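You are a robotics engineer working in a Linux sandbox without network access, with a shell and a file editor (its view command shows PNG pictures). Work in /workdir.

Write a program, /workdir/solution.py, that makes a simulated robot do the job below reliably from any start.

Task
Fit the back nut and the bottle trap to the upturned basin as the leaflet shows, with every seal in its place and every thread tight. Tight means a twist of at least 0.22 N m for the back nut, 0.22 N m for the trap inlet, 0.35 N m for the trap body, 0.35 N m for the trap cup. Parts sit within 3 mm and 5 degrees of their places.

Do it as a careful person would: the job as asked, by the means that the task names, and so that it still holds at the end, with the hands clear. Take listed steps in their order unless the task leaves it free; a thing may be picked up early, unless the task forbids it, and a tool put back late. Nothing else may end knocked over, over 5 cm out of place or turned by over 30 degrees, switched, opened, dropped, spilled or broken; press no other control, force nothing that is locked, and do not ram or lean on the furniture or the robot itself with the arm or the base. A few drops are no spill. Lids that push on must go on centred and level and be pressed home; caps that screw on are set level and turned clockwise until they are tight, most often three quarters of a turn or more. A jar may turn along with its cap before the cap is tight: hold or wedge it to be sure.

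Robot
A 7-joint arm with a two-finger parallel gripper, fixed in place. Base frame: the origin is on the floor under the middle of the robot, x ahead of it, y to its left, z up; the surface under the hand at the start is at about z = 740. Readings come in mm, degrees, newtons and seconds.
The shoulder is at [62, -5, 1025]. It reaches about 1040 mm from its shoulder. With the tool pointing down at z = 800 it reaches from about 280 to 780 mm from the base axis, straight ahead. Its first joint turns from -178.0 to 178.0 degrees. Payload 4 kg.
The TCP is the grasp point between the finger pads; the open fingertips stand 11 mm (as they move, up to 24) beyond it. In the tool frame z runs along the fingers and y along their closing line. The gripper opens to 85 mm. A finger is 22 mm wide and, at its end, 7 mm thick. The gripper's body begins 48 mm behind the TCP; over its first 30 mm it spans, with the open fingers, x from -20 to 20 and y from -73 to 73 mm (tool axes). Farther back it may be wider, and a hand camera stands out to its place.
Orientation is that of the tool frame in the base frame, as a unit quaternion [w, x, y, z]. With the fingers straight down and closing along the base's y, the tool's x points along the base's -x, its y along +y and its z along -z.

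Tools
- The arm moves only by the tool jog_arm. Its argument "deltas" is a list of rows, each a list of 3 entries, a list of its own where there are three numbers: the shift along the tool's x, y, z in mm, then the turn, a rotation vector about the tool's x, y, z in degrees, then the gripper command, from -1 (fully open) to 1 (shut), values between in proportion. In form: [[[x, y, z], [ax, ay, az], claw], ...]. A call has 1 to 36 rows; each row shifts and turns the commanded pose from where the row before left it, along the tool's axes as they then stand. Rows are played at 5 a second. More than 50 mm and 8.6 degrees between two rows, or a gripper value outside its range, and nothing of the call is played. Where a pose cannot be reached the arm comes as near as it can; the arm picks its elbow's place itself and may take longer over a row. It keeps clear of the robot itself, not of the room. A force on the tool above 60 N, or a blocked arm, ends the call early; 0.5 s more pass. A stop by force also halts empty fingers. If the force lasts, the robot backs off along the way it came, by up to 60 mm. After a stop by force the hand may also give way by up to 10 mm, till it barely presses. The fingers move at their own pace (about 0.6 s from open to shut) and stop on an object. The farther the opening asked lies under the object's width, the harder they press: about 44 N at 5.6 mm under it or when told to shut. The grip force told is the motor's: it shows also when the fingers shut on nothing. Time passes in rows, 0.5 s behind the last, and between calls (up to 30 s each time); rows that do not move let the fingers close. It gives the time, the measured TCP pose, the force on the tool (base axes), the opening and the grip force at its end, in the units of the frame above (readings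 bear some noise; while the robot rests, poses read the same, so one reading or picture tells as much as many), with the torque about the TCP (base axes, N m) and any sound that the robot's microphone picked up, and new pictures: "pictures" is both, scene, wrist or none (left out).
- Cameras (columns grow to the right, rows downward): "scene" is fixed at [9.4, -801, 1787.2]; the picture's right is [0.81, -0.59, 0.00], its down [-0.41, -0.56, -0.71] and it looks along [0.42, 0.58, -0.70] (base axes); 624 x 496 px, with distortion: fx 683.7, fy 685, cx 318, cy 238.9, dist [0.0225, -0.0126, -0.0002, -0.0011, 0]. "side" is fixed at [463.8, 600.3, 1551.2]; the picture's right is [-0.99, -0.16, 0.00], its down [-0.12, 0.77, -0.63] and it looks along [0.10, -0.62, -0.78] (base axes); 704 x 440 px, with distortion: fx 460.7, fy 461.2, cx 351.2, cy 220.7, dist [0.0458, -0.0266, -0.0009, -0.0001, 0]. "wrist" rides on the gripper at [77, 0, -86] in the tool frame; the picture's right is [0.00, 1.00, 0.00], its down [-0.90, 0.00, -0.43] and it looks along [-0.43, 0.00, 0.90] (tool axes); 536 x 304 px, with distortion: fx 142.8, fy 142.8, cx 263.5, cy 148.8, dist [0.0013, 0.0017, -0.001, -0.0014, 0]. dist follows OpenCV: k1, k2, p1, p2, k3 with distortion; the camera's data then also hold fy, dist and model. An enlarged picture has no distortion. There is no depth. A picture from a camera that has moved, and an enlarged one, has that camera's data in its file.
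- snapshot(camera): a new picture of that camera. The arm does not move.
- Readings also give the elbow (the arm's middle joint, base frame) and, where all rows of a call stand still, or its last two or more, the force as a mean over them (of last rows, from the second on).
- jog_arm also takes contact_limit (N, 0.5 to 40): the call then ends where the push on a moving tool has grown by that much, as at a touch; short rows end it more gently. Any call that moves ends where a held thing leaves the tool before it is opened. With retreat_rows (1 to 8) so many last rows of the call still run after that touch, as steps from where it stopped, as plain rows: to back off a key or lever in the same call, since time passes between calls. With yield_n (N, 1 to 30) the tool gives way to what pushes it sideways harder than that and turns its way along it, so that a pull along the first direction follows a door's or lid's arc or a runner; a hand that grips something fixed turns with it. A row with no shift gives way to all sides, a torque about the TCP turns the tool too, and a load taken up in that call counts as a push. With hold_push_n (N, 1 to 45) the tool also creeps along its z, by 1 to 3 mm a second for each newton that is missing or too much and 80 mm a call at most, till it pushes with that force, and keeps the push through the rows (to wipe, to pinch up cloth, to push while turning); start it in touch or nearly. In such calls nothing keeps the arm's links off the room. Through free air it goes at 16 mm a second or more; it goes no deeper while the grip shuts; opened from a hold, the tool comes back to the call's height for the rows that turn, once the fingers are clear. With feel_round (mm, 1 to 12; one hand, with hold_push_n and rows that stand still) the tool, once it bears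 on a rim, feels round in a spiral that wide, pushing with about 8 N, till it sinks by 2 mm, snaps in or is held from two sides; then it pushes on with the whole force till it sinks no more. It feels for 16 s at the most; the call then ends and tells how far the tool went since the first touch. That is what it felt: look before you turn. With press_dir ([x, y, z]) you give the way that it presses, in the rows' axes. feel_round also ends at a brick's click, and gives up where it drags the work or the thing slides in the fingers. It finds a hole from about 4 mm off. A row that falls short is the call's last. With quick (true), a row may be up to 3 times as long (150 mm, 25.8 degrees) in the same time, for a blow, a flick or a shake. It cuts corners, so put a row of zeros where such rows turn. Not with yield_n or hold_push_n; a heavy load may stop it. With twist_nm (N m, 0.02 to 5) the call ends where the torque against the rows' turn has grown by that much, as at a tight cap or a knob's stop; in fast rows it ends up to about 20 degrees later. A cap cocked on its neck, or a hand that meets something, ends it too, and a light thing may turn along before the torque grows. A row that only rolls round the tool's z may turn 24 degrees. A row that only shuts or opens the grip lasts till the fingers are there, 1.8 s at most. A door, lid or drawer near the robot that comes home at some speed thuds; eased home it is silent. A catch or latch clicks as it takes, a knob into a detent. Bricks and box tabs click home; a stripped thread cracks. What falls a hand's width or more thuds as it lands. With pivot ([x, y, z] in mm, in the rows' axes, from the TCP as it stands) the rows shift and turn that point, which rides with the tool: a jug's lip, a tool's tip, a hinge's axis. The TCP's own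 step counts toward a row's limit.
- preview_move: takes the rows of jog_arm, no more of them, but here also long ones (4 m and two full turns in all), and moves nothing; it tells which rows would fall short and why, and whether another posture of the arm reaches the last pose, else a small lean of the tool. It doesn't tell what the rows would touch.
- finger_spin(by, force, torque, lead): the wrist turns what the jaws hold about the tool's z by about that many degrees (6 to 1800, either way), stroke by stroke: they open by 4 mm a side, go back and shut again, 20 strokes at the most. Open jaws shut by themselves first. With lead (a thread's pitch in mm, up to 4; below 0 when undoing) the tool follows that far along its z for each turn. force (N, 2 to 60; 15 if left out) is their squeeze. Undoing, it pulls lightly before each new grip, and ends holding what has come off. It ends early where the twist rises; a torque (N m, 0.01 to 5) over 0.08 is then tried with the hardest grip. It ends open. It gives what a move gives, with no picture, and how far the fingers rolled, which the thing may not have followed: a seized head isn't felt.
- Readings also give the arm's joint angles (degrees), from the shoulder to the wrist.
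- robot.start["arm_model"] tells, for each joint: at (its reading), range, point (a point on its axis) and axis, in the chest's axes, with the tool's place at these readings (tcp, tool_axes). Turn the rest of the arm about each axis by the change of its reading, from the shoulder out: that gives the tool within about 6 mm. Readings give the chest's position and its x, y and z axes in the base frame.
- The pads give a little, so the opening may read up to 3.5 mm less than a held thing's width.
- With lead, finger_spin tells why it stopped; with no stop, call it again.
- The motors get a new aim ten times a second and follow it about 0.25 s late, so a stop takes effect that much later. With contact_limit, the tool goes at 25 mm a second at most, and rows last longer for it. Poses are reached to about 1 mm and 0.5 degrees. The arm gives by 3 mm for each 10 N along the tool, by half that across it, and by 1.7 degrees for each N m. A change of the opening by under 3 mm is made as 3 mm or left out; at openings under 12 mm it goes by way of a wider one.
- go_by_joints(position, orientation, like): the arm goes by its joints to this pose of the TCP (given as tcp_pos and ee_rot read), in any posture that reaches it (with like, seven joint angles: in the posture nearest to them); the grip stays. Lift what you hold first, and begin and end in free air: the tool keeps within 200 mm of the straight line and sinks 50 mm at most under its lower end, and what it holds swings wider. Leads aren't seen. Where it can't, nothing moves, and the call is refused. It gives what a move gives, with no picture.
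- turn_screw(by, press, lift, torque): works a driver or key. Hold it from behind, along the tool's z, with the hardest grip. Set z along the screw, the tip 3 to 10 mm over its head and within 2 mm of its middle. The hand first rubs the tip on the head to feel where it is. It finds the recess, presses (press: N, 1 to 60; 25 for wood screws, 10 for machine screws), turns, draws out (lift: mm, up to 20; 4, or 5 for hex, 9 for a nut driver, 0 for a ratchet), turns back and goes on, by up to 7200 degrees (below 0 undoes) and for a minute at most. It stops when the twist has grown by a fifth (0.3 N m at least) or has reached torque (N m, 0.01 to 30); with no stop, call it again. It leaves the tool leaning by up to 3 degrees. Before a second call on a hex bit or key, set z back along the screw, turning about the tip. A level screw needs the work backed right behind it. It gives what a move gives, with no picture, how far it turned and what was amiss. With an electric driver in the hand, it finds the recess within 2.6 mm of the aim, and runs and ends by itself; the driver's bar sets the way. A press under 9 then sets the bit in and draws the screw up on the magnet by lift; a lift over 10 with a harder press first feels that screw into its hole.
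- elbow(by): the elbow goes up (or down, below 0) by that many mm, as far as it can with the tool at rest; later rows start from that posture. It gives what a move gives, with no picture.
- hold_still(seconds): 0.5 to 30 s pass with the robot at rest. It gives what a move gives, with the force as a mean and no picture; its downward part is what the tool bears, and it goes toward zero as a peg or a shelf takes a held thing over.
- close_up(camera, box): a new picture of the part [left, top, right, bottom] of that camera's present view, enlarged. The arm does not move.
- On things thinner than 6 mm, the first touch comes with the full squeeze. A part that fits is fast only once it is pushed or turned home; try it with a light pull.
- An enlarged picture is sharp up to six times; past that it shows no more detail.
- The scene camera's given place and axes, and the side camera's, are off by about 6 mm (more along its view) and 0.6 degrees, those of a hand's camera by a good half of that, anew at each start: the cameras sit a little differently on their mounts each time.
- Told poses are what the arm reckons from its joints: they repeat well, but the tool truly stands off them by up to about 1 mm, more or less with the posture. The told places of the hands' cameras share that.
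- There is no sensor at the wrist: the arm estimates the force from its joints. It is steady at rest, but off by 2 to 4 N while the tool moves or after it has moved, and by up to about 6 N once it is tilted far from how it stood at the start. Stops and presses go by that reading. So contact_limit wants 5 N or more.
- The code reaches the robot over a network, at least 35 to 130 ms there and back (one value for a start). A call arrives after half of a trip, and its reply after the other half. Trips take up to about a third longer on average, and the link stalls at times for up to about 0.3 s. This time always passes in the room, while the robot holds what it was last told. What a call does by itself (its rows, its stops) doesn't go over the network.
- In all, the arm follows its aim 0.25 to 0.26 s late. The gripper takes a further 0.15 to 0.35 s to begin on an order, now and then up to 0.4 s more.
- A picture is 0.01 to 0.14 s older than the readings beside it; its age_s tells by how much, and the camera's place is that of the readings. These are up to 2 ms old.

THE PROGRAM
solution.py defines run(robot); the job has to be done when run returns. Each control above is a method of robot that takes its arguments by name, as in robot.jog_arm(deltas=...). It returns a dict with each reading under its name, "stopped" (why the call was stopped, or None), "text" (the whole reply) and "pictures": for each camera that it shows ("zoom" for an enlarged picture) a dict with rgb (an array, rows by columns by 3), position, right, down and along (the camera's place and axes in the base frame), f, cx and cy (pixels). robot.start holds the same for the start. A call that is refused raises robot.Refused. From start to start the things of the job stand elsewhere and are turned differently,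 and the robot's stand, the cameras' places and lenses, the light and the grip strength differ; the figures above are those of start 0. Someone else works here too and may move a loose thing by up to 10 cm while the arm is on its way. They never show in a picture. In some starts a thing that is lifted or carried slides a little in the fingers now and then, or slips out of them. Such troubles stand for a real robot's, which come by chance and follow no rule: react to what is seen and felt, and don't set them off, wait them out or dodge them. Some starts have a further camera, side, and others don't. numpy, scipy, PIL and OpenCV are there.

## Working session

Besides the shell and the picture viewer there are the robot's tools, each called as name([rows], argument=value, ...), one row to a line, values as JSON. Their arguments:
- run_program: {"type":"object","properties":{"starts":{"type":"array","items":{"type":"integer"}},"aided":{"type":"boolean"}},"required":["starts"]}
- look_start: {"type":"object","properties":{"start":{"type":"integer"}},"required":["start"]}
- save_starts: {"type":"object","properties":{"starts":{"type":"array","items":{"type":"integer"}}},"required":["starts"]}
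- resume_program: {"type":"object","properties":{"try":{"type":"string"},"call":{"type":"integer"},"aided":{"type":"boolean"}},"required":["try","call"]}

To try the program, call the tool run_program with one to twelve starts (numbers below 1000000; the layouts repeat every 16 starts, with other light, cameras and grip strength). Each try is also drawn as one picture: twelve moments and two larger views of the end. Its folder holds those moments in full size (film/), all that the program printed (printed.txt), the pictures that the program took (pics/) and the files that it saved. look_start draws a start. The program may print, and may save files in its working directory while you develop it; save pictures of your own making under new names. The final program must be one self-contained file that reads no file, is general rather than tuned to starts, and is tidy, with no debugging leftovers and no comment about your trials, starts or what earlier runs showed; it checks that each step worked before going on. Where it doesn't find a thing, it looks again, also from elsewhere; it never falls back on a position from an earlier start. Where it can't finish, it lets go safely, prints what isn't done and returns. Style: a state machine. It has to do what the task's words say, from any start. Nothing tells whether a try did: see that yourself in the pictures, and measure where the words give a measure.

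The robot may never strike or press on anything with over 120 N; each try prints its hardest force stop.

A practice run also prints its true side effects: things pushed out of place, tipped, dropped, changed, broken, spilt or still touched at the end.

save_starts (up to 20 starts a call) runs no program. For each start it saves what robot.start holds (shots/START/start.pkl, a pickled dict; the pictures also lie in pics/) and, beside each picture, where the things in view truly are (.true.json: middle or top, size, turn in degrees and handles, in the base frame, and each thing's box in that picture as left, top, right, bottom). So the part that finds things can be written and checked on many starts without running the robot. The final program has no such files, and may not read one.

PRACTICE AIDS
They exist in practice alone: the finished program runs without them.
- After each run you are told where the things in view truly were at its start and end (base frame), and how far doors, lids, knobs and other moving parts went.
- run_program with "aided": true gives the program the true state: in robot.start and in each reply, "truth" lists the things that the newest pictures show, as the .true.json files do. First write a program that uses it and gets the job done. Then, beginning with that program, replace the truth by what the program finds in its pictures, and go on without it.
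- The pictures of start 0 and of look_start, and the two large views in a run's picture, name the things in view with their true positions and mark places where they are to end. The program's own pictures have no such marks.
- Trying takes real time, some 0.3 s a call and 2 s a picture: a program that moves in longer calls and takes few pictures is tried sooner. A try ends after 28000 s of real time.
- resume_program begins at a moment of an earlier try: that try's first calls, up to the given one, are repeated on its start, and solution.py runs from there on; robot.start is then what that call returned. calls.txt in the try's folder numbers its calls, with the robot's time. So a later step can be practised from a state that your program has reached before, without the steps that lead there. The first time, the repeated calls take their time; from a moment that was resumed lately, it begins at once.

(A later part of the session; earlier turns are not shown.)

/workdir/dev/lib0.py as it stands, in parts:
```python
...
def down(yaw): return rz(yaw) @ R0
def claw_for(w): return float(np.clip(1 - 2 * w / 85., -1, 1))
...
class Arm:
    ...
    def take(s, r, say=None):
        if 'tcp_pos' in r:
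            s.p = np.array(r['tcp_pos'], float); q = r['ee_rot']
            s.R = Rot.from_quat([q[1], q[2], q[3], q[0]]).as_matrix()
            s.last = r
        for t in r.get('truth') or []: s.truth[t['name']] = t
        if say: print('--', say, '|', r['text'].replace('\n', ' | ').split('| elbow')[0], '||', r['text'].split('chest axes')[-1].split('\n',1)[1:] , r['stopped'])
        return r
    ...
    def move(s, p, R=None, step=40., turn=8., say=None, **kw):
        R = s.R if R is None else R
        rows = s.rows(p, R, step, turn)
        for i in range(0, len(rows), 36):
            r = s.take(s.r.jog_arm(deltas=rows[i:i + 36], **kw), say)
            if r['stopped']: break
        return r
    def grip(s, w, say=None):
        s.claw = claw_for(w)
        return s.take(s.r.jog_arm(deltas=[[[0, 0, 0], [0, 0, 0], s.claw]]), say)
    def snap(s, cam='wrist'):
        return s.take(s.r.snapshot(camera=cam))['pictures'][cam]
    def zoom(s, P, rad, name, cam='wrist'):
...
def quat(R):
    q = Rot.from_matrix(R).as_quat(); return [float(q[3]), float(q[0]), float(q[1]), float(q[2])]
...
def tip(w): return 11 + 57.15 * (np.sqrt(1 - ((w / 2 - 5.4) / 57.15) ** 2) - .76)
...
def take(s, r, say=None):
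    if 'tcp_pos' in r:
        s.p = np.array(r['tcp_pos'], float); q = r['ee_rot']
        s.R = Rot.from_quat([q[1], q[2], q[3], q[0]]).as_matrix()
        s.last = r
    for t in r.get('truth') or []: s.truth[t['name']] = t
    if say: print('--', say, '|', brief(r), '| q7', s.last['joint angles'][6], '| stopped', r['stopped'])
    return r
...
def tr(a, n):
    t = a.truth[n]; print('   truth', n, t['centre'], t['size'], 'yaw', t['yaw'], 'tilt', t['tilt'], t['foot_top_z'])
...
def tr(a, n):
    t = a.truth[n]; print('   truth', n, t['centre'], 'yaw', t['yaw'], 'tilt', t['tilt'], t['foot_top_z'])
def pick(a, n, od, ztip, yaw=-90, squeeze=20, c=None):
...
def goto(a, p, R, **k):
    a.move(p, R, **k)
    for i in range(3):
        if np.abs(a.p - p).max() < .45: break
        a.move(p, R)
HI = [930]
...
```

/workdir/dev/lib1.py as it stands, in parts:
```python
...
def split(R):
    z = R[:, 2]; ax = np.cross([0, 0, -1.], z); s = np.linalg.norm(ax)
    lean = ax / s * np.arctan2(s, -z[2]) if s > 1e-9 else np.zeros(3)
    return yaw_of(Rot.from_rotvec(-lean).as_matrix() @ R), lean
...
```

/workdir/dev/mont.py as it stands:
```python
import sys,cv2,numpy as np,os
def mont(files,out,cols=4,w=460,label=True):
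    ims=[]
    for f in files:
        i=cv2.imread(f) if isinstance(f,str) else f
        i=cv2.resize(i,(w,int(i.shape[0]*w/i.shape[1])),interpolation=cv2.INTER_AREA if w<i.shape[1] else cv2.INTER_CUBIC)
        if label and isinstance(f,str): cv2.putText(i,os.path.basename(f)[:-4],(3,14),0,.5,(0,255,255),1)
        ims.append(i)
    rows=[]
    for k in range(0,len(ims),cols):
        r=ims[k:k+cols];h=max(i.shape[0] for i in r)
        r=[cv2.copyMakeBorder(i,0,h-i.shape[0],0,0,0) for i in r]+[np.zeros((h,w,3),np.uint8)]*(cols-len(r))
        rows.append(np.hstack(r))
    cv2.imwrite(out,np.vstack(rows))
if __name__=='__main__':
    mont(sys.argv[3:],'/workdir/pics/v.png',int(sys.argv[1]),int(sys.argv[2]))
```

View /workdir/pics/v.png

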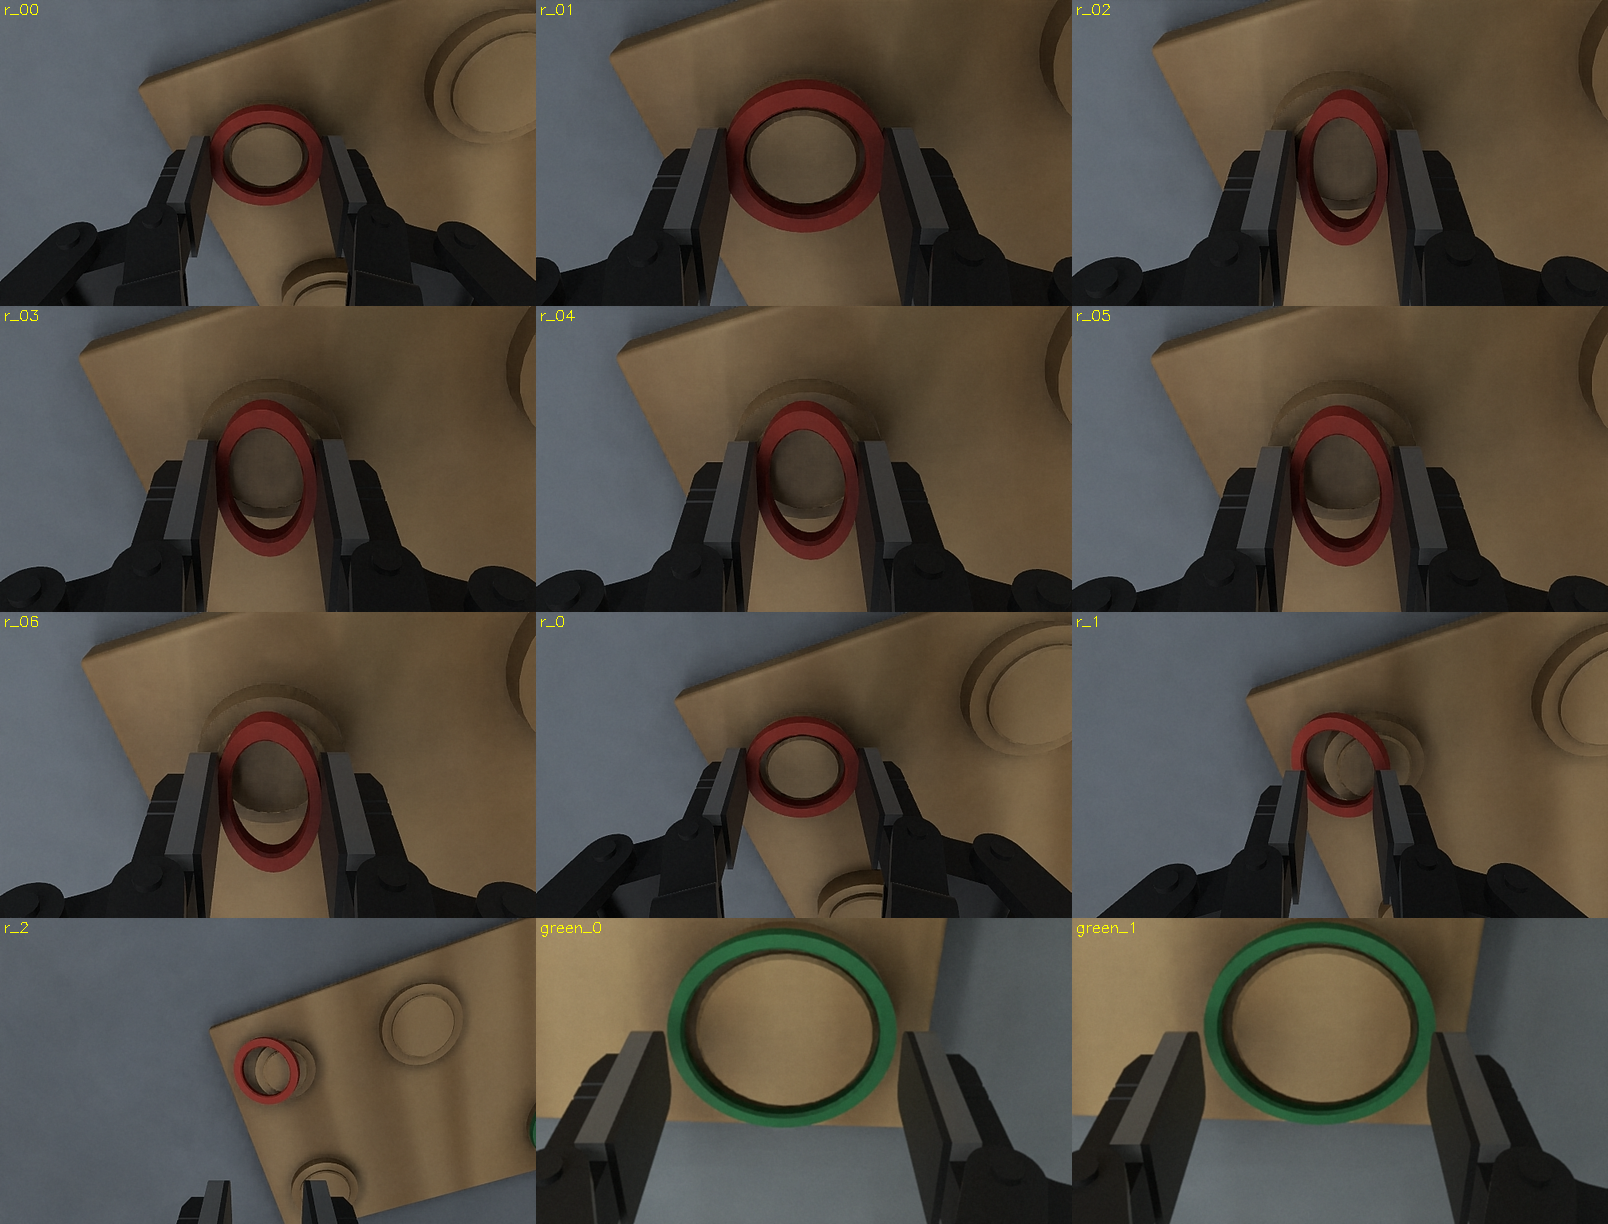

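```bash
cd /workdir; cat > dev/e9.py <<'EOF'
def run(robot):
    a = Arm(robot); T=dict(a.truth)
    a.take(robot.go_by_joints(position=[500,50,950], orientation=quat(down(-90)), like=[7,25,0,75,0,80,83]))
    for n,mid,yaws in [('red seal',17.2,(-90,-40,-130)),('green seal',25.5,(-90,-40,-130))]:
        N=n.split()[0]
        for k,yaw in enumerate(yaws):
            R=down(yaw); c=np.array(a.truth[n]['centre']); g=c+R[:,1]*mid
            if k==0: a.move([a.p[0],a.p[1],900]); a.move([g[0],g[1],900],R)
            a.grip(16); a.move([g[0],g[1],810],R); goto(a,np.array([g[0],g[1],768+tip(16)]),R,step=10)
            a.move([g[0],g[1],758+tip(16)],R,step=2,contact_limit=5,say='touch'); z=a.p[2]; print('tip',z-tip(16))
            a.zoom(c,40,N+'_%d_a'%k)
            r=a.grip(0,'shut'); a.zoom(c,40,N+'_%d_b'%k); tr(a,n)
            a.move([g[0],g[1],z+8],R,step=2,say='up'); a.zoom(c+[0,0,8],40,N+'_%d_c'%k); tr(a,n)
            a.move([g[0],g[1],z+100],R,say='up'); a.zoom(c+[0,0,100],40,N+'_%d_d'%k); tr(a,n); tr(a,'seal board')
            a.move([g[0],g[1],z+10],R); goto(a,np.array([g[0],g[1],z+.5]),R,step=3); a.grip(16); a.move([g[0],g[1],810],R); a.snap(); tr(a,n)
EOF
cat dev/lib0.py dev/lib1.py dev/e9.py > solution.py
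```

```text
(no output)
```

run_program(starts=[0], aided=true)

```text
start 0: the program ran to its end; ended at 129 s after 130 calls; force stops 0; side effects: none; picture: runs/016_start0/film.png
truly, at the start (base frame, mm): thick black washer middle [571.0, 219.0, 764.0], turned -92.0 degrees; white washer middle [664.0, 316.0, 762.0], turned -92.0 degrees; blue seal middle [475.0, 61.0, 745.0], turned 49.0 degrees; red seal middle [574.0, 319.0, 762.0], turned -92.0 degrees; dip tube middle [512.0, -140.0, 770.0], turned 90.0 degrees; green seal middle [751.0, 213.0, 762.0], turned -92.0 degrees; back nut middle [623.0, 139.0, 747.0], turned 149.0 degrees; trap inlet middle [668.0, -427.0, 763.0], turned -65.0 degrees; trap body middle [571.0, -342.0, 767.0], turned 109.0 degrees; trap cup middle [496.0, -227.0, 764.0], turned -95.0 degrees
truly, at the end (base frame, mm): thick black washer middle [563.0, 217.0, 764.0], turned -91.0 degrees; white washer middle [655.0, 315.0, 762.0], turned -91.0 degrees; blue seal middle [475.0, 61.0, 745.0], turned 49.0 degrees; red seal middle [575.0, 317.0, 762.0], turned -93.0 degrees; dip tube middle [512.0, -140.0, 770.0], turned 90.0 degrees; green seal middle [745.0, 210.0, 762.0], turned -95.0 degrees; back nut middle [623.0, 139.0, 747.0], turned 149.0 degrees; trap inlet middle [668.0, -427.0, 763.0], turned -65.0 degrees; trap body middle [571.0, -342.0, 767.0], turned 109.0 degrees; trap cup middle [496.0, -227.0, 764.0], turned -95.0 degrees; seal board middle [653.0, 266.0, 751.0], turned -91.0 degrees; leaflet middle [976.0, -61.0, 873.0], turned -97.0 degrees
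mm and 1.0 degrees) | q7 73.2
   truth green seal [744.0, 216.0, 762.0] yaw -90.0 tilt 0 [760.0, 764.0]
   truth seal board [654.0, 267.0, 751.0] yaw -90.0 tilt 0 [740.0, 763.0]
   truth green seal [744.0, 216.0, 762.0] yaw -90.0 tilt 0 [760.0, 764.0]
#97 touch | p[757.6, 234.5, 786.9] | F[-0.9, -0.4, 3.4] | M[-0.04, -0.15, -0.14] | w16.1 | g0.5 | out of reach, approached as far as the arm can: row 5 (row 5: joint 4 at its end (1 is at the shoulder); short by 3.0 mm and 1.0 degrees) | q7 121.6
tip 762.243173241229
#99 shut | p[757.7, 234.7, 787.4] | F[-0.4, -0.8, 3.9] | M[0.09, -0.15, -0.06] | w0.0 | g34.0 | q7 121.7
   truth green seal [741.0, 215.0, 762.0] yaw -96.0 tilt 0 [760.0, 764.0]
#101 up | p[756.9, 234.1, 790.0] | F[-0.6, -0.6, 0.3] | M[0.0, -0.09, -0.14] | w0.0 | g35.2 | stopped in row 3: the held thing left the tool; the commanded pose is now the measured one | q7 121.6
   truth green seal [741.0, 215.0, 762.0] yaw -96.0 tilt 0 [760.0, 764.0]
#103 up | p[755.3, 234.6, 811.5] | F[-0.8, -0.8, -0.3] | M[0.07, -0.16, -0.16] | w0.0 | g35.5 | out of reach, approached as far as the arm can: row 1 (row 1: joint 4 at its end (1 is at the shoulder); short by 11.0 mm and 0.0 degrees) | q7 121.4
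   truth green seal [741.0, 215.0, 762.0] yaw -96.0 tilt 0 [760.0, 764.0]
   truth seal board [653.0, 266.0, 751.0] yaw -91.0 tilt 0 [740.0, 763.0]
   truth green seal [741.0, 215.0, 762.0] yaw -96.0 tilt 0 [760.0, 764.0]
#118 touch | p[761.0, 199.0, 787.0] | F[0.0, -0.7, 1.1] | M[0.08, 0.09, 0.0] | w16.1 | g0.0 | stopped in row 6: TOUCH | q7 38.9
tip 762.343173241229
#120 shut | p[760.4, 197.9, 787.7] | F[-0.5, 0.0, 1.5] | M[-0.06, -0.01, 0.0] | w0.0 | g34.2 | q7 39.6
   truth green seal [740.0, 215.0, 762.0] yaw -93.0 tilt 0 [760.0, 764.0]
#122 up | p[761.0, 199.2, 791.8] | F[-0.5, -0.1, -0.9] | M[-0.02, -0.04, -0.13] | w0.0 | g35.4 | stopped in row 3: the held thing left the tool; the commanded pose is now the measured one | q7 38.8
   truth green seal [740.0, 215.0, 762.0] yaw -93.0 tilt 0 [760.0, 764.0]
#124 up | p[758.1, 198.4, 844.3] | F[1.0, -0.1, -0.8] | M[0.03, 0.15, -0.17] | w0.0 | g34.7 | out of reach, approached as far as the arm can: row 2 (row 2: joint 4 at its end (1 is at the shoulder); short by 11.0 mm and 0.0 degrees) | q7 34.6
   truth green seal [740.0, 215.0, 762.0] yaw -93.0 tilt 0 [760.0, 764.0]
   truth seal board [653.0, 266.0, 751.0] yaw -91.0 tilt 0 [740.0, 763.0]
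   truth green seal [745.0, 210.0, 762.0] yaw -95.0 tilt 6 [756.0, 769.0]
```

```bash
cd /workdir; cut -c1-200 runs/016_start0/printed.txt | head -48; python dev/mont.py 4 400 runs/016_start0/red_*.png runs/016_start0/green_0*.png runs/016_start0/green_2*.png
```

```text
#7 touch | p[591.2, 318.9, 786.9] | F[-1.0, 0.1, 1.9] | M[0.03, -0.16, 0.04] | w16.5 | g0.1 | stopped in row 5: TOUCH | q7 52.2
tip 762.243173241229
#9 shut | p[591.1, 318.8, 786.7] | F[-0.5, 0.4, 0.4] | M[-0.07, -0.03, -0.06] | w0.0 | g31.6 | q7 51.8
   truth red seal [581.0, 318.0, 763.0] yaw -94.0 tilt 11 [756.0, 770.0]
#11 up | p[590.8, 319.2, 794.8] | F[-0.8, 0.4, -1.5] | M[-0.03, -0.14, -0.07] | w0.0 | g31.8 | q7 52.7
   truth red seal [581.0, 318.0, 763.0] yaw -94.0 tilt 11 [756.0, 770.0]
#13 up | p[591.8, 318.2, 887.9] | F[0.5, -0.9, 0.3] | M[0.14, 0.13, -0.07] | w0.0 | g31.3 | q7 53.1
   truth red seal [581.0, 318.0, 763.0] yaw -94.0 tilt 11 [756.0, 770.0]
   truth seal board [663.0, 266.0, 751.0] yaw -92.0 tilt 0 [740.0, 763.0]
   truth red seal [581.0, 318.0, 763.0] yaw -94.0 tilt 11 [756.0, 770.0]
#29 touch | p[592.1, 331.2, 787.0] | F[-0.4, -1.0, 1.0] | M[0.01, 0.01, -0.01] | w16.1 | g0.3 | stopped in row 6: TOUCH | q7 95.3
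tip 762.343173241229
#31 shut | p[592.0, 331.1, 786.8] | F[-0.3, -0.9, 0.4] | M[-0.01, 0.07, -0.04] | w0.0 | g35.2 | q7 95.3
   truth red seal [581.0, 322.0, 763.0] yaw -113.0 tilt 14 [753.0, 772.0]
#33 up | p[592.0, 331.2, 795.0] | F[-0.2, -0.3, -0.8] | M[0.0, 0.1, -0.21] | w0.0 | g35.8 | q7 95.0
   truth red seal [581.0, 322.0, 763.0] yaw -113.0 tilt 14 [753.0, 772.0]
#35 up | p[592.4, 330.9, 886.7] | F[-0.3, -1.5, -1.2] | M[0.19, -0.07, -0.11] | w0.0 | g34.7 | q7 97.2
   truth red seal [581.0, 322.0, 763.0] yaw -113.0 tilt 14 [753.0, 772.0]
   truth seal board [662.0, 266.0, 751.0] yaw -92.0 tilt 0 [740.0, 763.0]
   truth red seal [581.0, 322.0, 763.0] yaw -112.0 tilt 16 [752.0, 774.0]
#51 touch | p[595.1, 309.9, 786.9] | F[-1.0, -0.8, 0.8] | M[0.05, -0.11, -0.03] | w16.1 | g0.0 | stopped in row 5: TOUCH | q7 18.1
tip 762.243173241229
#53 shut | p[594.3, 310.6, 786.7] | F[-0.3, -1.0, 0.0] | M[0.11, -0.11, -0.01] | w5.3 | g40.7 | q7 18.0
   truth red seal [576.0, 318.0, 768.0] yaw -91.0 tilt 28 [754.0, 782.0]
#55 up | p[593.7, 311.9, 795.2] | F[0.3, -1.6, -0.6] | M[0.26, 0.2, -0.06] | w5.3 | g41.1 | q7 17.6
   truth red seal [576.0, 319.0, 776.0] yaw -91.0 tilt 28 [762.0, 790.0]
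#57 up | p[595.0, 310.0, 887.3] | F[0.3, 0.0, -0.6] | M[0.01, -0.03, -0.15] | w5.3 | g40.7 | q7 18.2
   truth red seal [577.0, 317.0, 869.0] yaw -91.0 tilt 28 [854.0, 883.0]
   truth seal board [654.0, 267.0, 751.0] yaw -90.0 tilt 0 [740.0, 763.0]
   truth red seal [575.0, 318.0, 762.0] yaw -92.0 tilt 21 [752.0, 773.0]
#75 touch | p[763.9, 215.2, 791.2] | F[0.3, -1.2, 2.3] | M[0.18, 0.05, -0.03] | w16.1 | g0.1 | out of reach, approached as far as the arm can: row 6 (row 6: joint 4 at its end (1 is at the shoulder); 
tip 766.543173241229
#77 shut | p[764.1, 215.0, 791.6] | F[0.0, -0.9, 2.1] | M[0.05, -0.02, -0.05] | w0.0 | g35.4 | q7 73.1
   truth green seal [744.0, 216.0, 762.0] yaw -90.0 tilt 0 [760.0, 764.0]
#79 up | p[764.1, 215.2, 794.6] | F[-0.7, -0.7, 0.9] | M[-0.03, -0.19, -0.04] | w0.0 | g34.8 | out of reach, approached as far as the arm can: row 3 (row 3: joint 4 at its end (1 is at the shoulder); 
   truth green seal [744.0, 216.0, 762.0] yaw -90.0 tilt 0 [760.0, 764.0]
#81 up | p[763.0, 214.6, 815.5] | F[0.4, -1.5, 0.0] | M[0.2, 0.09, -0.15] | w0.0 | g35.3 | out of reach, approached as far as the arm can: row 1 (row 1: joint 4 at its end (1 is at the shoulder); shor
   truth green seal [744.0, 216.0, 762.0] yaw -90.0 tilt 0 [760.0, 764.0]
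   truth seal board [654.0, 267.0, 751.0] yaw -90.0 tilt 0 [740.0, 763.0]
   truth green seal [744.0, 216.0, 762.0] yaw -90.0 tilt 0 [760.0, 764.0]
#97 touch | p[757.6, 234.5, 786.9] | F[-0.9, -0.4, 3.4] | M[-0.04, -0.15, -0.14] | w16.1 | g0.5 | out of reach, approached as far as the arm can: row 5 (row 5: joint 4 at its end (1 is at the shoulder
tip 762.243173241229
#99 shut | p[757.7, 234.7, 787.4] | F[-0.4, -0.8, 3.9] | M[0.09, -0.15, -0.06] | w0.0 | g34.0 | q7 121.7
   truth green seal [741.0, 215.0, 762.0] yaw -96.0 tilt 0 [760.0, 764.0]
#101 up | p[756.9, 234.1, 790.0] | F[-0.6, -0.6, 0.3] | M[0.0, -0.09, -0.14] | w0.0 | g35.2 | stopped in row 3: the held thing left the tool; the commanded pose is now the measured one | q7 121.6
   truth green seal [741.0, 215.0, 762.0] yaw -96.0 tilt 0 [760.0, 764.0]
#103 up | p[755.3, 234.6, 811.5] | F[-0.8, -0.8, -0.3] | M[0.07, -0.16, -0.16] | w0.0 | g35.5 | out of reach, approached as far as the arm can: row 1 (row 1: joint 4 at its end (1 is at the shoulder);
   truth green seal [741.0, 215.0, 762.0] yaw -96.0 tilt 0 [760.0, 764.0]
```

View /workdir/pics/v.png

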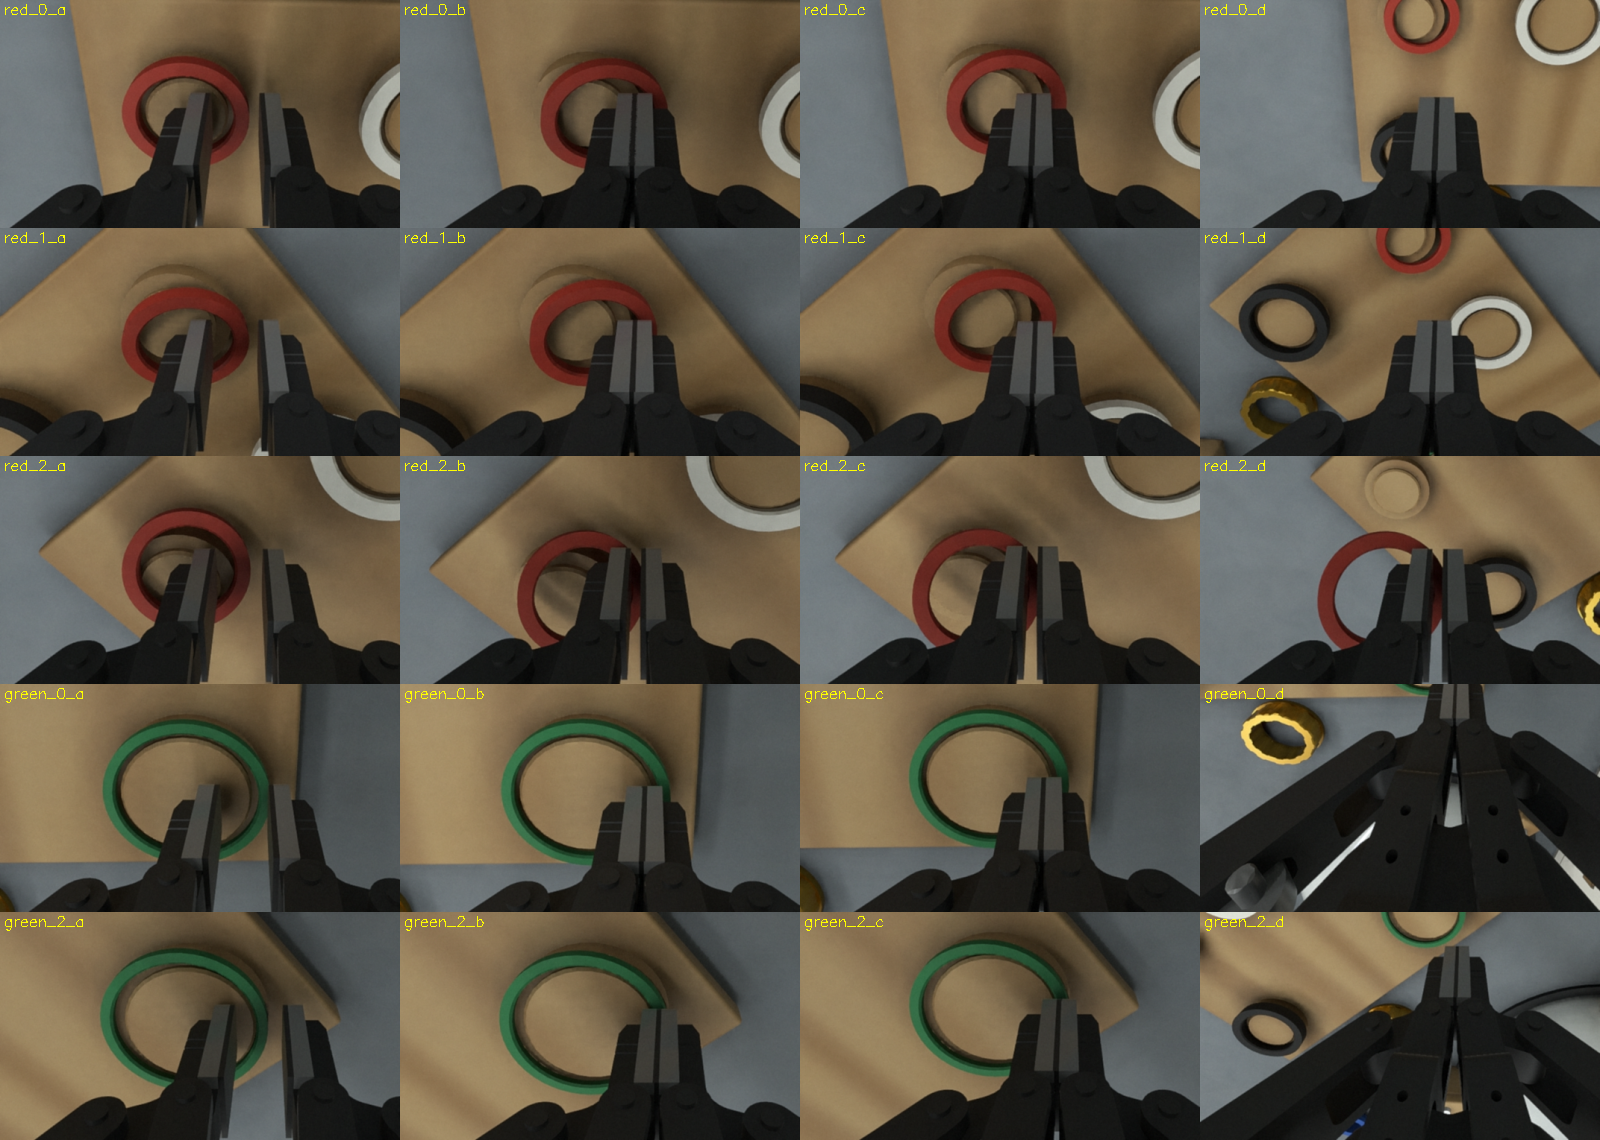

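```bash
cd /workdir; cat > dev/rect.py <<'EOF'
import sys,pickle,numpy as np,cv2
def rect(pk,c,z,rad=35,s=10):
    v=pickle.load(open(pk,'rb')) if isinstance(pk,str) else pk
    g=np.arange(-rad,rad,1/s); X,Y=np.meshgrid(g,g)
    P=np.stack([c[0]-Y,c[1]-X,np.full_like(X,z)],-1)-np.array(v['position'])
    zz=P@v['along']; u=v['cx']+v['f']*(P@v['right'])/zz; w=v['cy']+v['f']*(P@v['down'])/zz
    im=cv2.remap(v['rgb'][:,:,::-1].copy(),u.astype(np.float32),w.astype(np.float32),cv2.INTER_CUBIC)
    for k in range(-30,31,10):
        cv2.line(im,(int((rad+k)*s),0),(int((rad+k)*s),12),(0,255,255)); cv2.line(im,(0,int((rad+k)*s)),(12,int((rad+k)*s)),(0,255,255))
    return im
EOF
python - <<'EOF'
import sys; sys.path.insert(0,'dev')
from rect import *
a=rect('runs/016_start0/red_2_d.pkl',(566,319),760)
b=rect('runs/012_start3/r_00.pkl',(570-52,160),760)
c=rect('runs/011_start3/r_2.pkl',(570,284),760)
d=rect('runs/011_start3/r_2.pkl',(485,255),760)
im=np.vstack([np.hstack([a,b]),np.hstack([c,d])]); im=cv2.convertScaleAbs(im,alpha=1.8,beta=-40)
cv2.imwrite('pics/v.png',im)
EOF
```

```text
(no output)
```

View /workdir/pics/v.png

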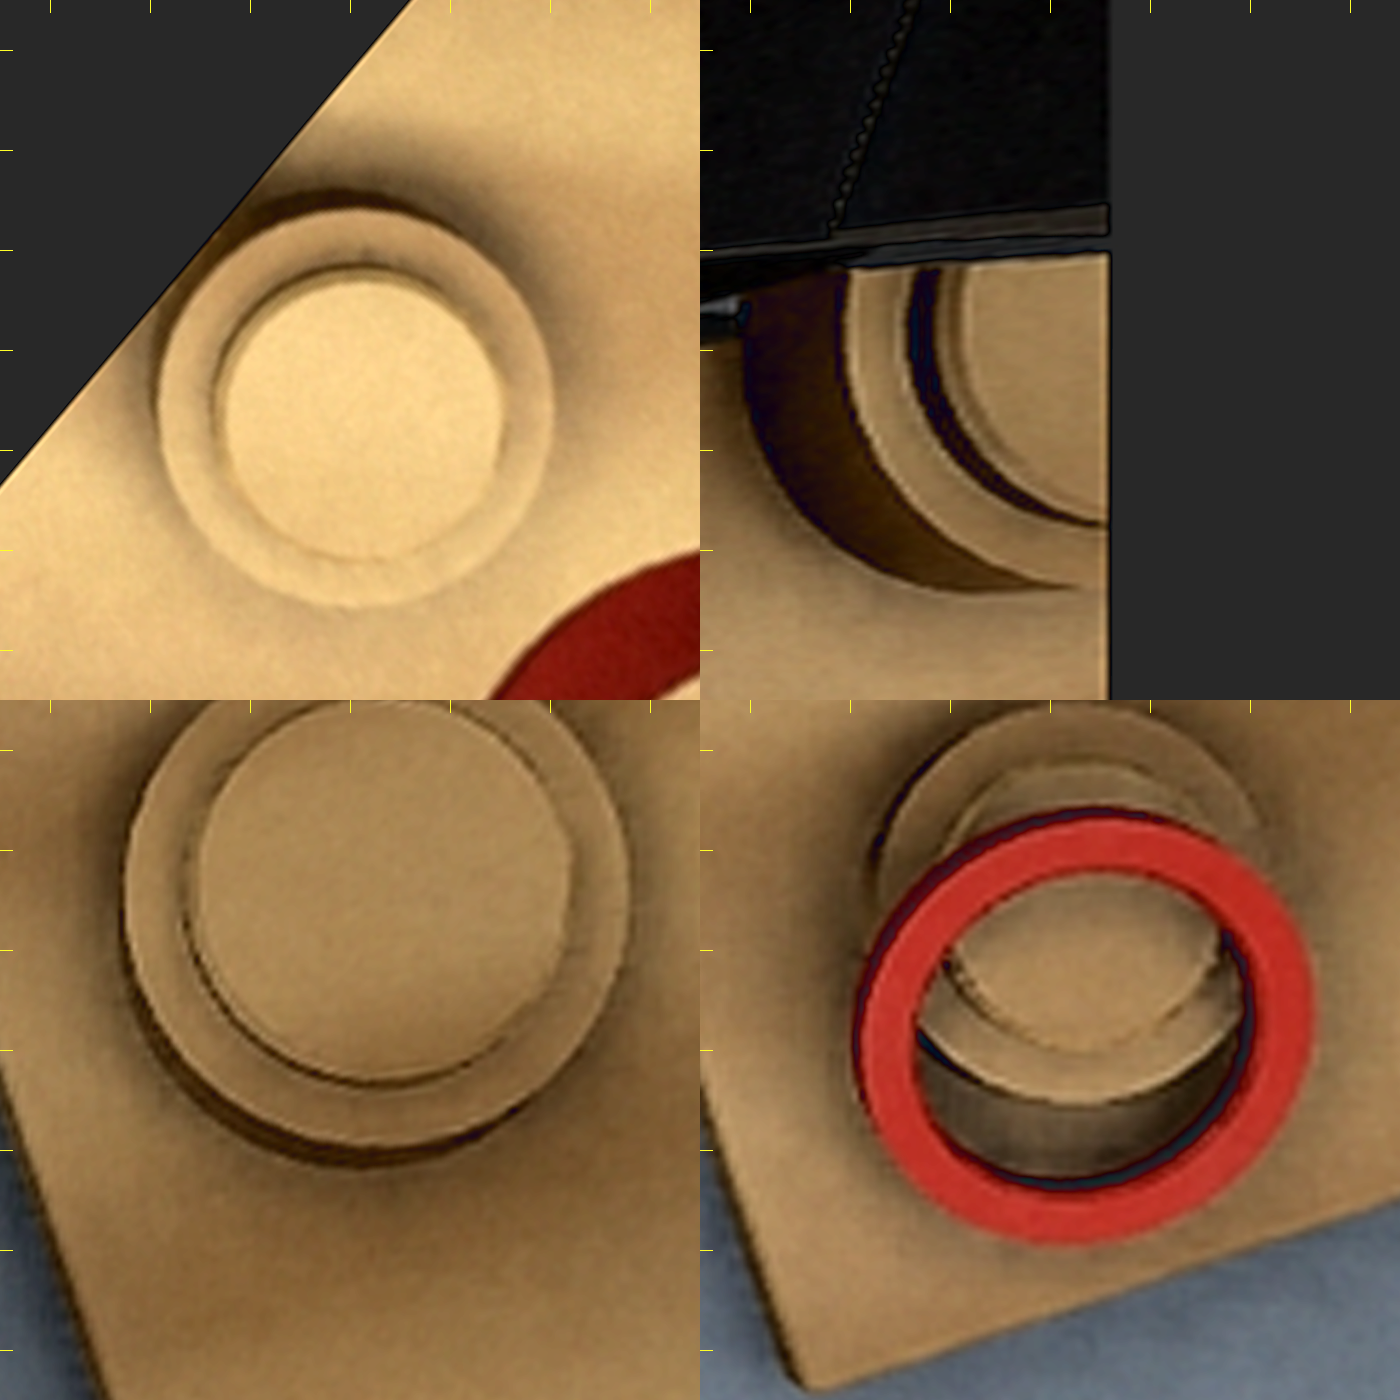

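```bash
cd /workdir
cat > dev/e10.py <<'EOF'
def soft_pick(a,n,od,w,zt,yaw,N):
    c=np.array(a.truth[n]['centre']); R=down(yaw)
    a.move([a.p[0],a.p[1],max(a.p[2],HI[0])]); a.grip(od+10); a.move([c[0],c[1],a.p[2]],R)
    z=zt+tip(od if n!='blue seal' else w)
    a.move([c[0],c[1],z+20],R); goto(a,np.array([c[0],c[1],z]),R,step=10)
    a.grip(w,'grip '+n); p0=a.p.copy()
    a.move([c[0],c[1],z+12],R,step=1.5,say='lift'); a.zoom(c+[0,0,12],35,N+'_0'); tr(a,n)
    a.move([c[0],c[1],HI[0]],R,say='up'); a.zoom(a.p-[0,0,20],35,N+'_00'); tr(a,n)
    return p0
def run(robot):
    a = Arm(robot); a.claw=claw_for(66); a.n=58
    S=np.array([618.3,-50.2,854.7]); n='blue seal'
    a.move([a.p[0],a.p[1],930]); a.move([600,0,1000],down(-30)); a.fixed={'scene':a.snap('scene'),'side':a.snap('side')}
    p0=soft_pick(a,n,38,23,743,-20,'b'); off=p0[2]-740; R=a.R
    a.move([S[0],S[1],930],R); goto(a,np.array([S[0],S[1],S[2]+off+4]),R)
    a.zoom(S,40,'b_1'); tr(a,n)
    a.move([S[0],S[1],840+off],R,step=2,contact_limit=5,say='down'); print('bottom',a.p[2]-off)
    a.zoom(S,40,'b_2'); tr(a,n)
    a.grip(46,'open');a.zoom(S,40,'b_3'); tr(a,n);  a.move([S[0],S[1],900],step=10)
    a.zoom(S,40,'b_4'); tr(a,n); a.zoom(S,35,'b_5','side')
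    a.grip(22)
    for f in (6,30):
        a.move([S[0],S[1],S[2]+tip(22)+12],step=10)
        a.move([S[0],S[1],S[2]+tip(22)-12],step=2,contact_limit=f,say='push'); print('tip',a.p[2]-tip(22))
        goto(a,np.array([S[0],S[1],S[2]+tip(22)+25]),R); a.zoom(S,40,'b_p%02d'%f); tr(a,n)
    n='trap inlet'
    p0=pick(a,n,54,745); off=p0[2]-740; R=down(-30)
    a.move([S[0],S[1],930],R); goto(a,np.array([S[0],S[1],S[2]+off+9]),R)
    a.zoom(S,45,'i_1'); tr(a,n)
    a.move([S[0],S[1],830+off],R,step=2,contact_limit=6,say='down'); print('bottom',a.p[2]-off)
    for k in range(3):
        r=a.take(robot.finger_spin(by=1440,force=20,torque=.45,lead=2.3),'spin'); print(r['clock'])
        a.zoom(S,45,'i_s%d'%(k)); tr(a,n); tr(a,'blue seal')
        if 'rose' in r['text']: break
    a.claw=claw_for(a.last['grip_width']); HI[0]=960
    a.move([S[0],S[1],960]); a.zoom(S+[0,0,10],40,'i_t','side')
    n='red seal'
    p0=soft_pick(a,n,43,31,759,-90,'r'); off=p0[2]-760; R=down(-90); z=a.truth['trap inlet']['foot_top_z'][1]
    a.move([S[0],S[1],960],R); goto(a,np.array([S[0],S[1],z+off+8]),R)
    a.zoom(S+[0,0,40],40,'r_1'); tr(a,n)
    a.move([S[0],S[1],830+off],R,step=2,contact_limit=5,say='down'); print('bottom',a.p[2]-off)
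    a.zoom(S+[0,0,40],40,'r_2'); tr(a,n)
    a.grip(48,'open'); a.zoom(S+[0,0,30],40,'r_3'); tr(a,n); a.move([S[0],S[1],960],step=10)
    a.zoom(S+[0,0,20],40,'r_4'); tr(a,n); a.zoom(S+[0,0,10],40,'r_5','side')
EOF
cat dev/lib0.py dev/lib1.py dev/e10.py > solution.py
```

```text
(no output)
```

resume_program(try="runs/007_start3", call=57, aided=true)

```text
start 3: the program ran to its end; ended at 336 s after 85 calls; force stops 1, the hardest at 60 N; side effects: none; picture: runs/017_start3/film.png
truly, at the start (base frame, mm): thick black washer middle [518.0, 160.0, 764.0], turned -71.0 degrees; white washer middle [570.0, 284.0, 762.0], turned -71.0 degrees; blue seal middle [765.0, 62.0, 745.0], turned -83.0 degrees; red seal middle [485.0, 255.0, 762.0], turned -71.0 degrees; dip tube middle [698.0, -261.0, 770.0], turned -155.0 degrees; green seal middle [688.0, 220.0, 762.0], turned -71.0 degrees; back nut middle [645.0, 334.0, 759.0], turned -150.0 degrees; trap inlet middle [365.0, -53.0, 763.0], turned 72.0 degrees; trap body middle [468.0, -341.0, 767.0], turned 173.0 degrees; trap cup middle [409.0, -225.0, 764.0], turned 34.0 degrees; seal board middle [586.0, 237.0, 751.0], turned -71.0 degrees
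truly, at the end (base frame, mm): thick black washer middle [618.0, -49.0, 814.0], turned -70.0 degrees; white washer middle [618.0, -49.0, 820.0], turned -71.0 degrees; blue seal middle [617.0, -50.0, 853.0], turned -79.0 degrees; red seal middle [466.0, 260.0, 761.0], turned -144.0 degrees; dip tube middle [698.0, -261.0, 770.0], turned -155.0 degrees; green seal middle [690.0, 220.0, 762.0], turned -71.0 degrees; back nut middle [618.0, -50.0, 829.0], turned -150.0 degrees; trap inlet middle [618.0, -50.0, 866.0], turned 132.0 degrees; trap body middle [468.0, -341.0, 767.0], turned 173.0 degrees; trap cup middle [409.0, -225.0, 764.0], turned 34.0 degrees; leaflet middle [918.0, -66.0, 873.0], turned -88.0 degrees; seal board middle [587.0, 237.0, 751.0], turned -71.0 degrees
h | p[618.8, -49.9, 883.3] | F[-3.5, -1.4, 24.9] | M[0.13, 0.58, 0.17] | w22.1 | g1.2 | q7 148.6
tip 858.8590274725341
   truth blue seal [617.0, -50.0, 853.0] yaw -79.0 tilt 0 [848.0, 859.0]
#105 grip trap inlet | p[365.6, -53.0, 766.0] | F[0.3, -1.1, -0.4] | M[0.15, 0.0, 0.07] | w54.1 | g31.7 | q7 81.4
   truth trap inlet [619.0, -50.0, 887.0] yaw 132.0 tilt 1 [863.0, 911.0]
#112 down | p[618.2, -50.0, 876.1] | F[-1.9, -0.3, -0.2] | M[0.13, -0.28, 0.15] | w54.1 | g31.9 | stopped in row 9: TOUCH | q7 138.5
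bottom 850.1
#113 spin | p[618.1, -49.6, 870.8] | F[2.2, -1.4, -1.4] | M[0.21, 0.36, 0.12] | w68.3 | g0.1 | fingers rolled: 1030.0 | strokes: 6 | q7 -132.0
285.6
   truth trap inlet [618.0, -50.0, 867.0] yaw -180.0 tilt 0 [843.0, 890.0]
   truth blue seal [617.0, -50.0, 853.0] yaw -79.0 tilt 0 [848.0, 859.0]
#115 spin | p[618.1, -49.8, 871.1] | F[0.2, -1.4, -0.1] | M[0.17, 0.07, 0.1] | w67.7 | g0.1 | fingers rolled: 47.0 | strokes: 3 | stopped: the twist at the wrist rose to the torque asked for | q7 -34.8
309.3
   truth trap inlet [618.0, -50.0, 866.0] yaw 132.0 tilt 0 [843.0, 890.0]
   truth blue seal [617.0, -50.0, 853.0] yaw -79.0 tilt 0 [848.0, 859.0]
#125 grip red seal | p[485.2, 254.9, 780.6] | F[-1.2, 1.2, -0.5] | M[-0.12, -0.17, 0.01] | w43.5 | g31.4 | q7 43.7
#126 lift | p[484.6, 254.7, 783.8] | F[1.1, -0.3, -0.9] | M[0.18, 0.04, 0.07] | w30.9 | g0.4 | stops so far: 1, the hardest at 60 N | stopped in row 3: the force on the tool passed its limit at 60 N (the readings are from after the stop); the commanded pose is now the measured one | q7 43.7
   truth red seal [482.0, 258.0, 783.0] yaw -129.0 tilt 118 [755.0, 811.0]
#128 up | p[485.4, 255.1, 959.0] | F[2.3, -1.6, 0.7] | M[0.24, 0.33, 0.04] | w30.9 | g0.1 | stops so far: 1, the hardest at 60 N | q7 49.1
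   truth red seal [466.0, 260.0, 761.0] yaw -144.0 tilt 162 [749.0, 773.0]
   truth red seal [466.0, 260.0, 761.0] yaw -144.0 tilt 162 [749.0, 773.0]
#136 down | p[617.8, -50.0, 911.2] | F[-0.4, -1.2, 0.0] | M[0.13, -0.09, 0.11] | w31.3 | g1.4 | stops so far: 1, the hardest at 60 N | stopped in row 7: TOUCH | q7 85.3
bottom 890.6
   truth red seal [466.0, 260.0, 761.0] yaw -144.0 tilt 162 [749.0, 773.0]
#138 open | p[617.8, -50.0, 911.2] | F[-0.6, -1.1, -0.4] | M[0.13, -0.05, 0.11] | w48.3 | g0.1 | stops so far: 1, the hardest at 60 N | q7 85.3
   truth red seal [466.0, 260.0, 761.0] yaw -144.0 tilt 162 [749.0, 773.0]
   truth red seal [466.0, 260.0, 761.0] yaw -144.0 tilt 162 [749.0, 773.0]
```

```bash
cd /workdir; cut -c1-200 runs/017_start3/printed.txt | head -20; python dev/mont.py 4 400 runs/017_start3/b_*.png runs/017_start3/i_t.png runs/017_start3/r_0.png  runs/017_start3/r_2.png
```

```text
#67 grip blue seal | p[765.3, 62.6, 768.1] | F[-0.4, -1.8, 0.6] | M[0.24, -0.22, 0.16] | w24.1 | g3.0 | q7 147.7
#68 lift | p[764.3, 61.6, 779.6] | F[-1.5, -3.0, -1.1] | M[0.39, -0.21, -0.02] | w24.1 | g2.2 | q7 147.9
   truth blue seal [765.0, 61.0, 757.0] yaw -81.0 tilt 0 [751.0, 763.0]
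#70 up | p[763.3, 62.0, 929.0] | F[-0.5, -0.7, -1.1] | M[0.17, -0.14, 0.01] | w24.1 | g3.8 | q7 154.8
   truth blue seal [764.0, 62.0, 907.0] yaw -82.0 tilt 1 [901.0, 912.0]
   truth blue seal [619.0, -50.0, 864.0] yaw -81.0 tilt 1 [858.0, 870.0]
#78 down | p[617.9, -50.4, 879.1] | F[0.4, -0.7, 1.2] | M[0.09, 0.11, 0.12] | w24.1 | g2.8 | stopped in row 7: TOUCH | q7 149.2
bottom 851.0
   truth blue seal [619.0, -50.0, 857.0] yaw -80.0 tilt 8 [848.0, 866.0]
#80 open | p[618.4, -49.3, 879.0] | F[0.6, -0.6, -1.5] | M[0.12, -0.02, 0.12] | w46.9 | g0.1 | q7 148.8
   truth blue seal [619.0, -50.0, 853.0] yaw -79.0 tilt 0 [848.0, 859.0]
   truth blue seal [619.0, -50.0, 853.0] yaw -79.0 tilt 0 [848.0, 859.0]
#87 push | p[618.9, -49.8, 883.2] | F[0.3, -0.2, 1.0] | M[-0.07, 0.05, 0.15] | w21.8 | g0.0 | stopped in row 6: TOUCH | q7 149.0
tip 858.7590274725342
   truth blue seal [619.0, -50.0, 853.0] yaw -79.0 tilt 0 [848.0, 859.0]
#94 push | p[618.8, -49.9, 883.3] | F[-3.5, -1.4, 24.9] | M[0.13, 0.58, 0.17] | w22.1 | g1.2 | q7 148.6
tip 858.8590274725341
   truth blue seal [617.0, -50.0, 853.0] yaw -79.0 tilt 0 [848.0, 859.0]
#105 grip trap inlet | p[365.6, -53.0, 766.0] | F[0.3, -1.1, -0.4] | M[0.15, 0.0, 0.07] | w54.1 | g31.7 | q7 81.4
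   truth trap inlet [619.0, -50.0, 887.0] yaw 132.0 tilt 1 [863.0, 911.0]
```

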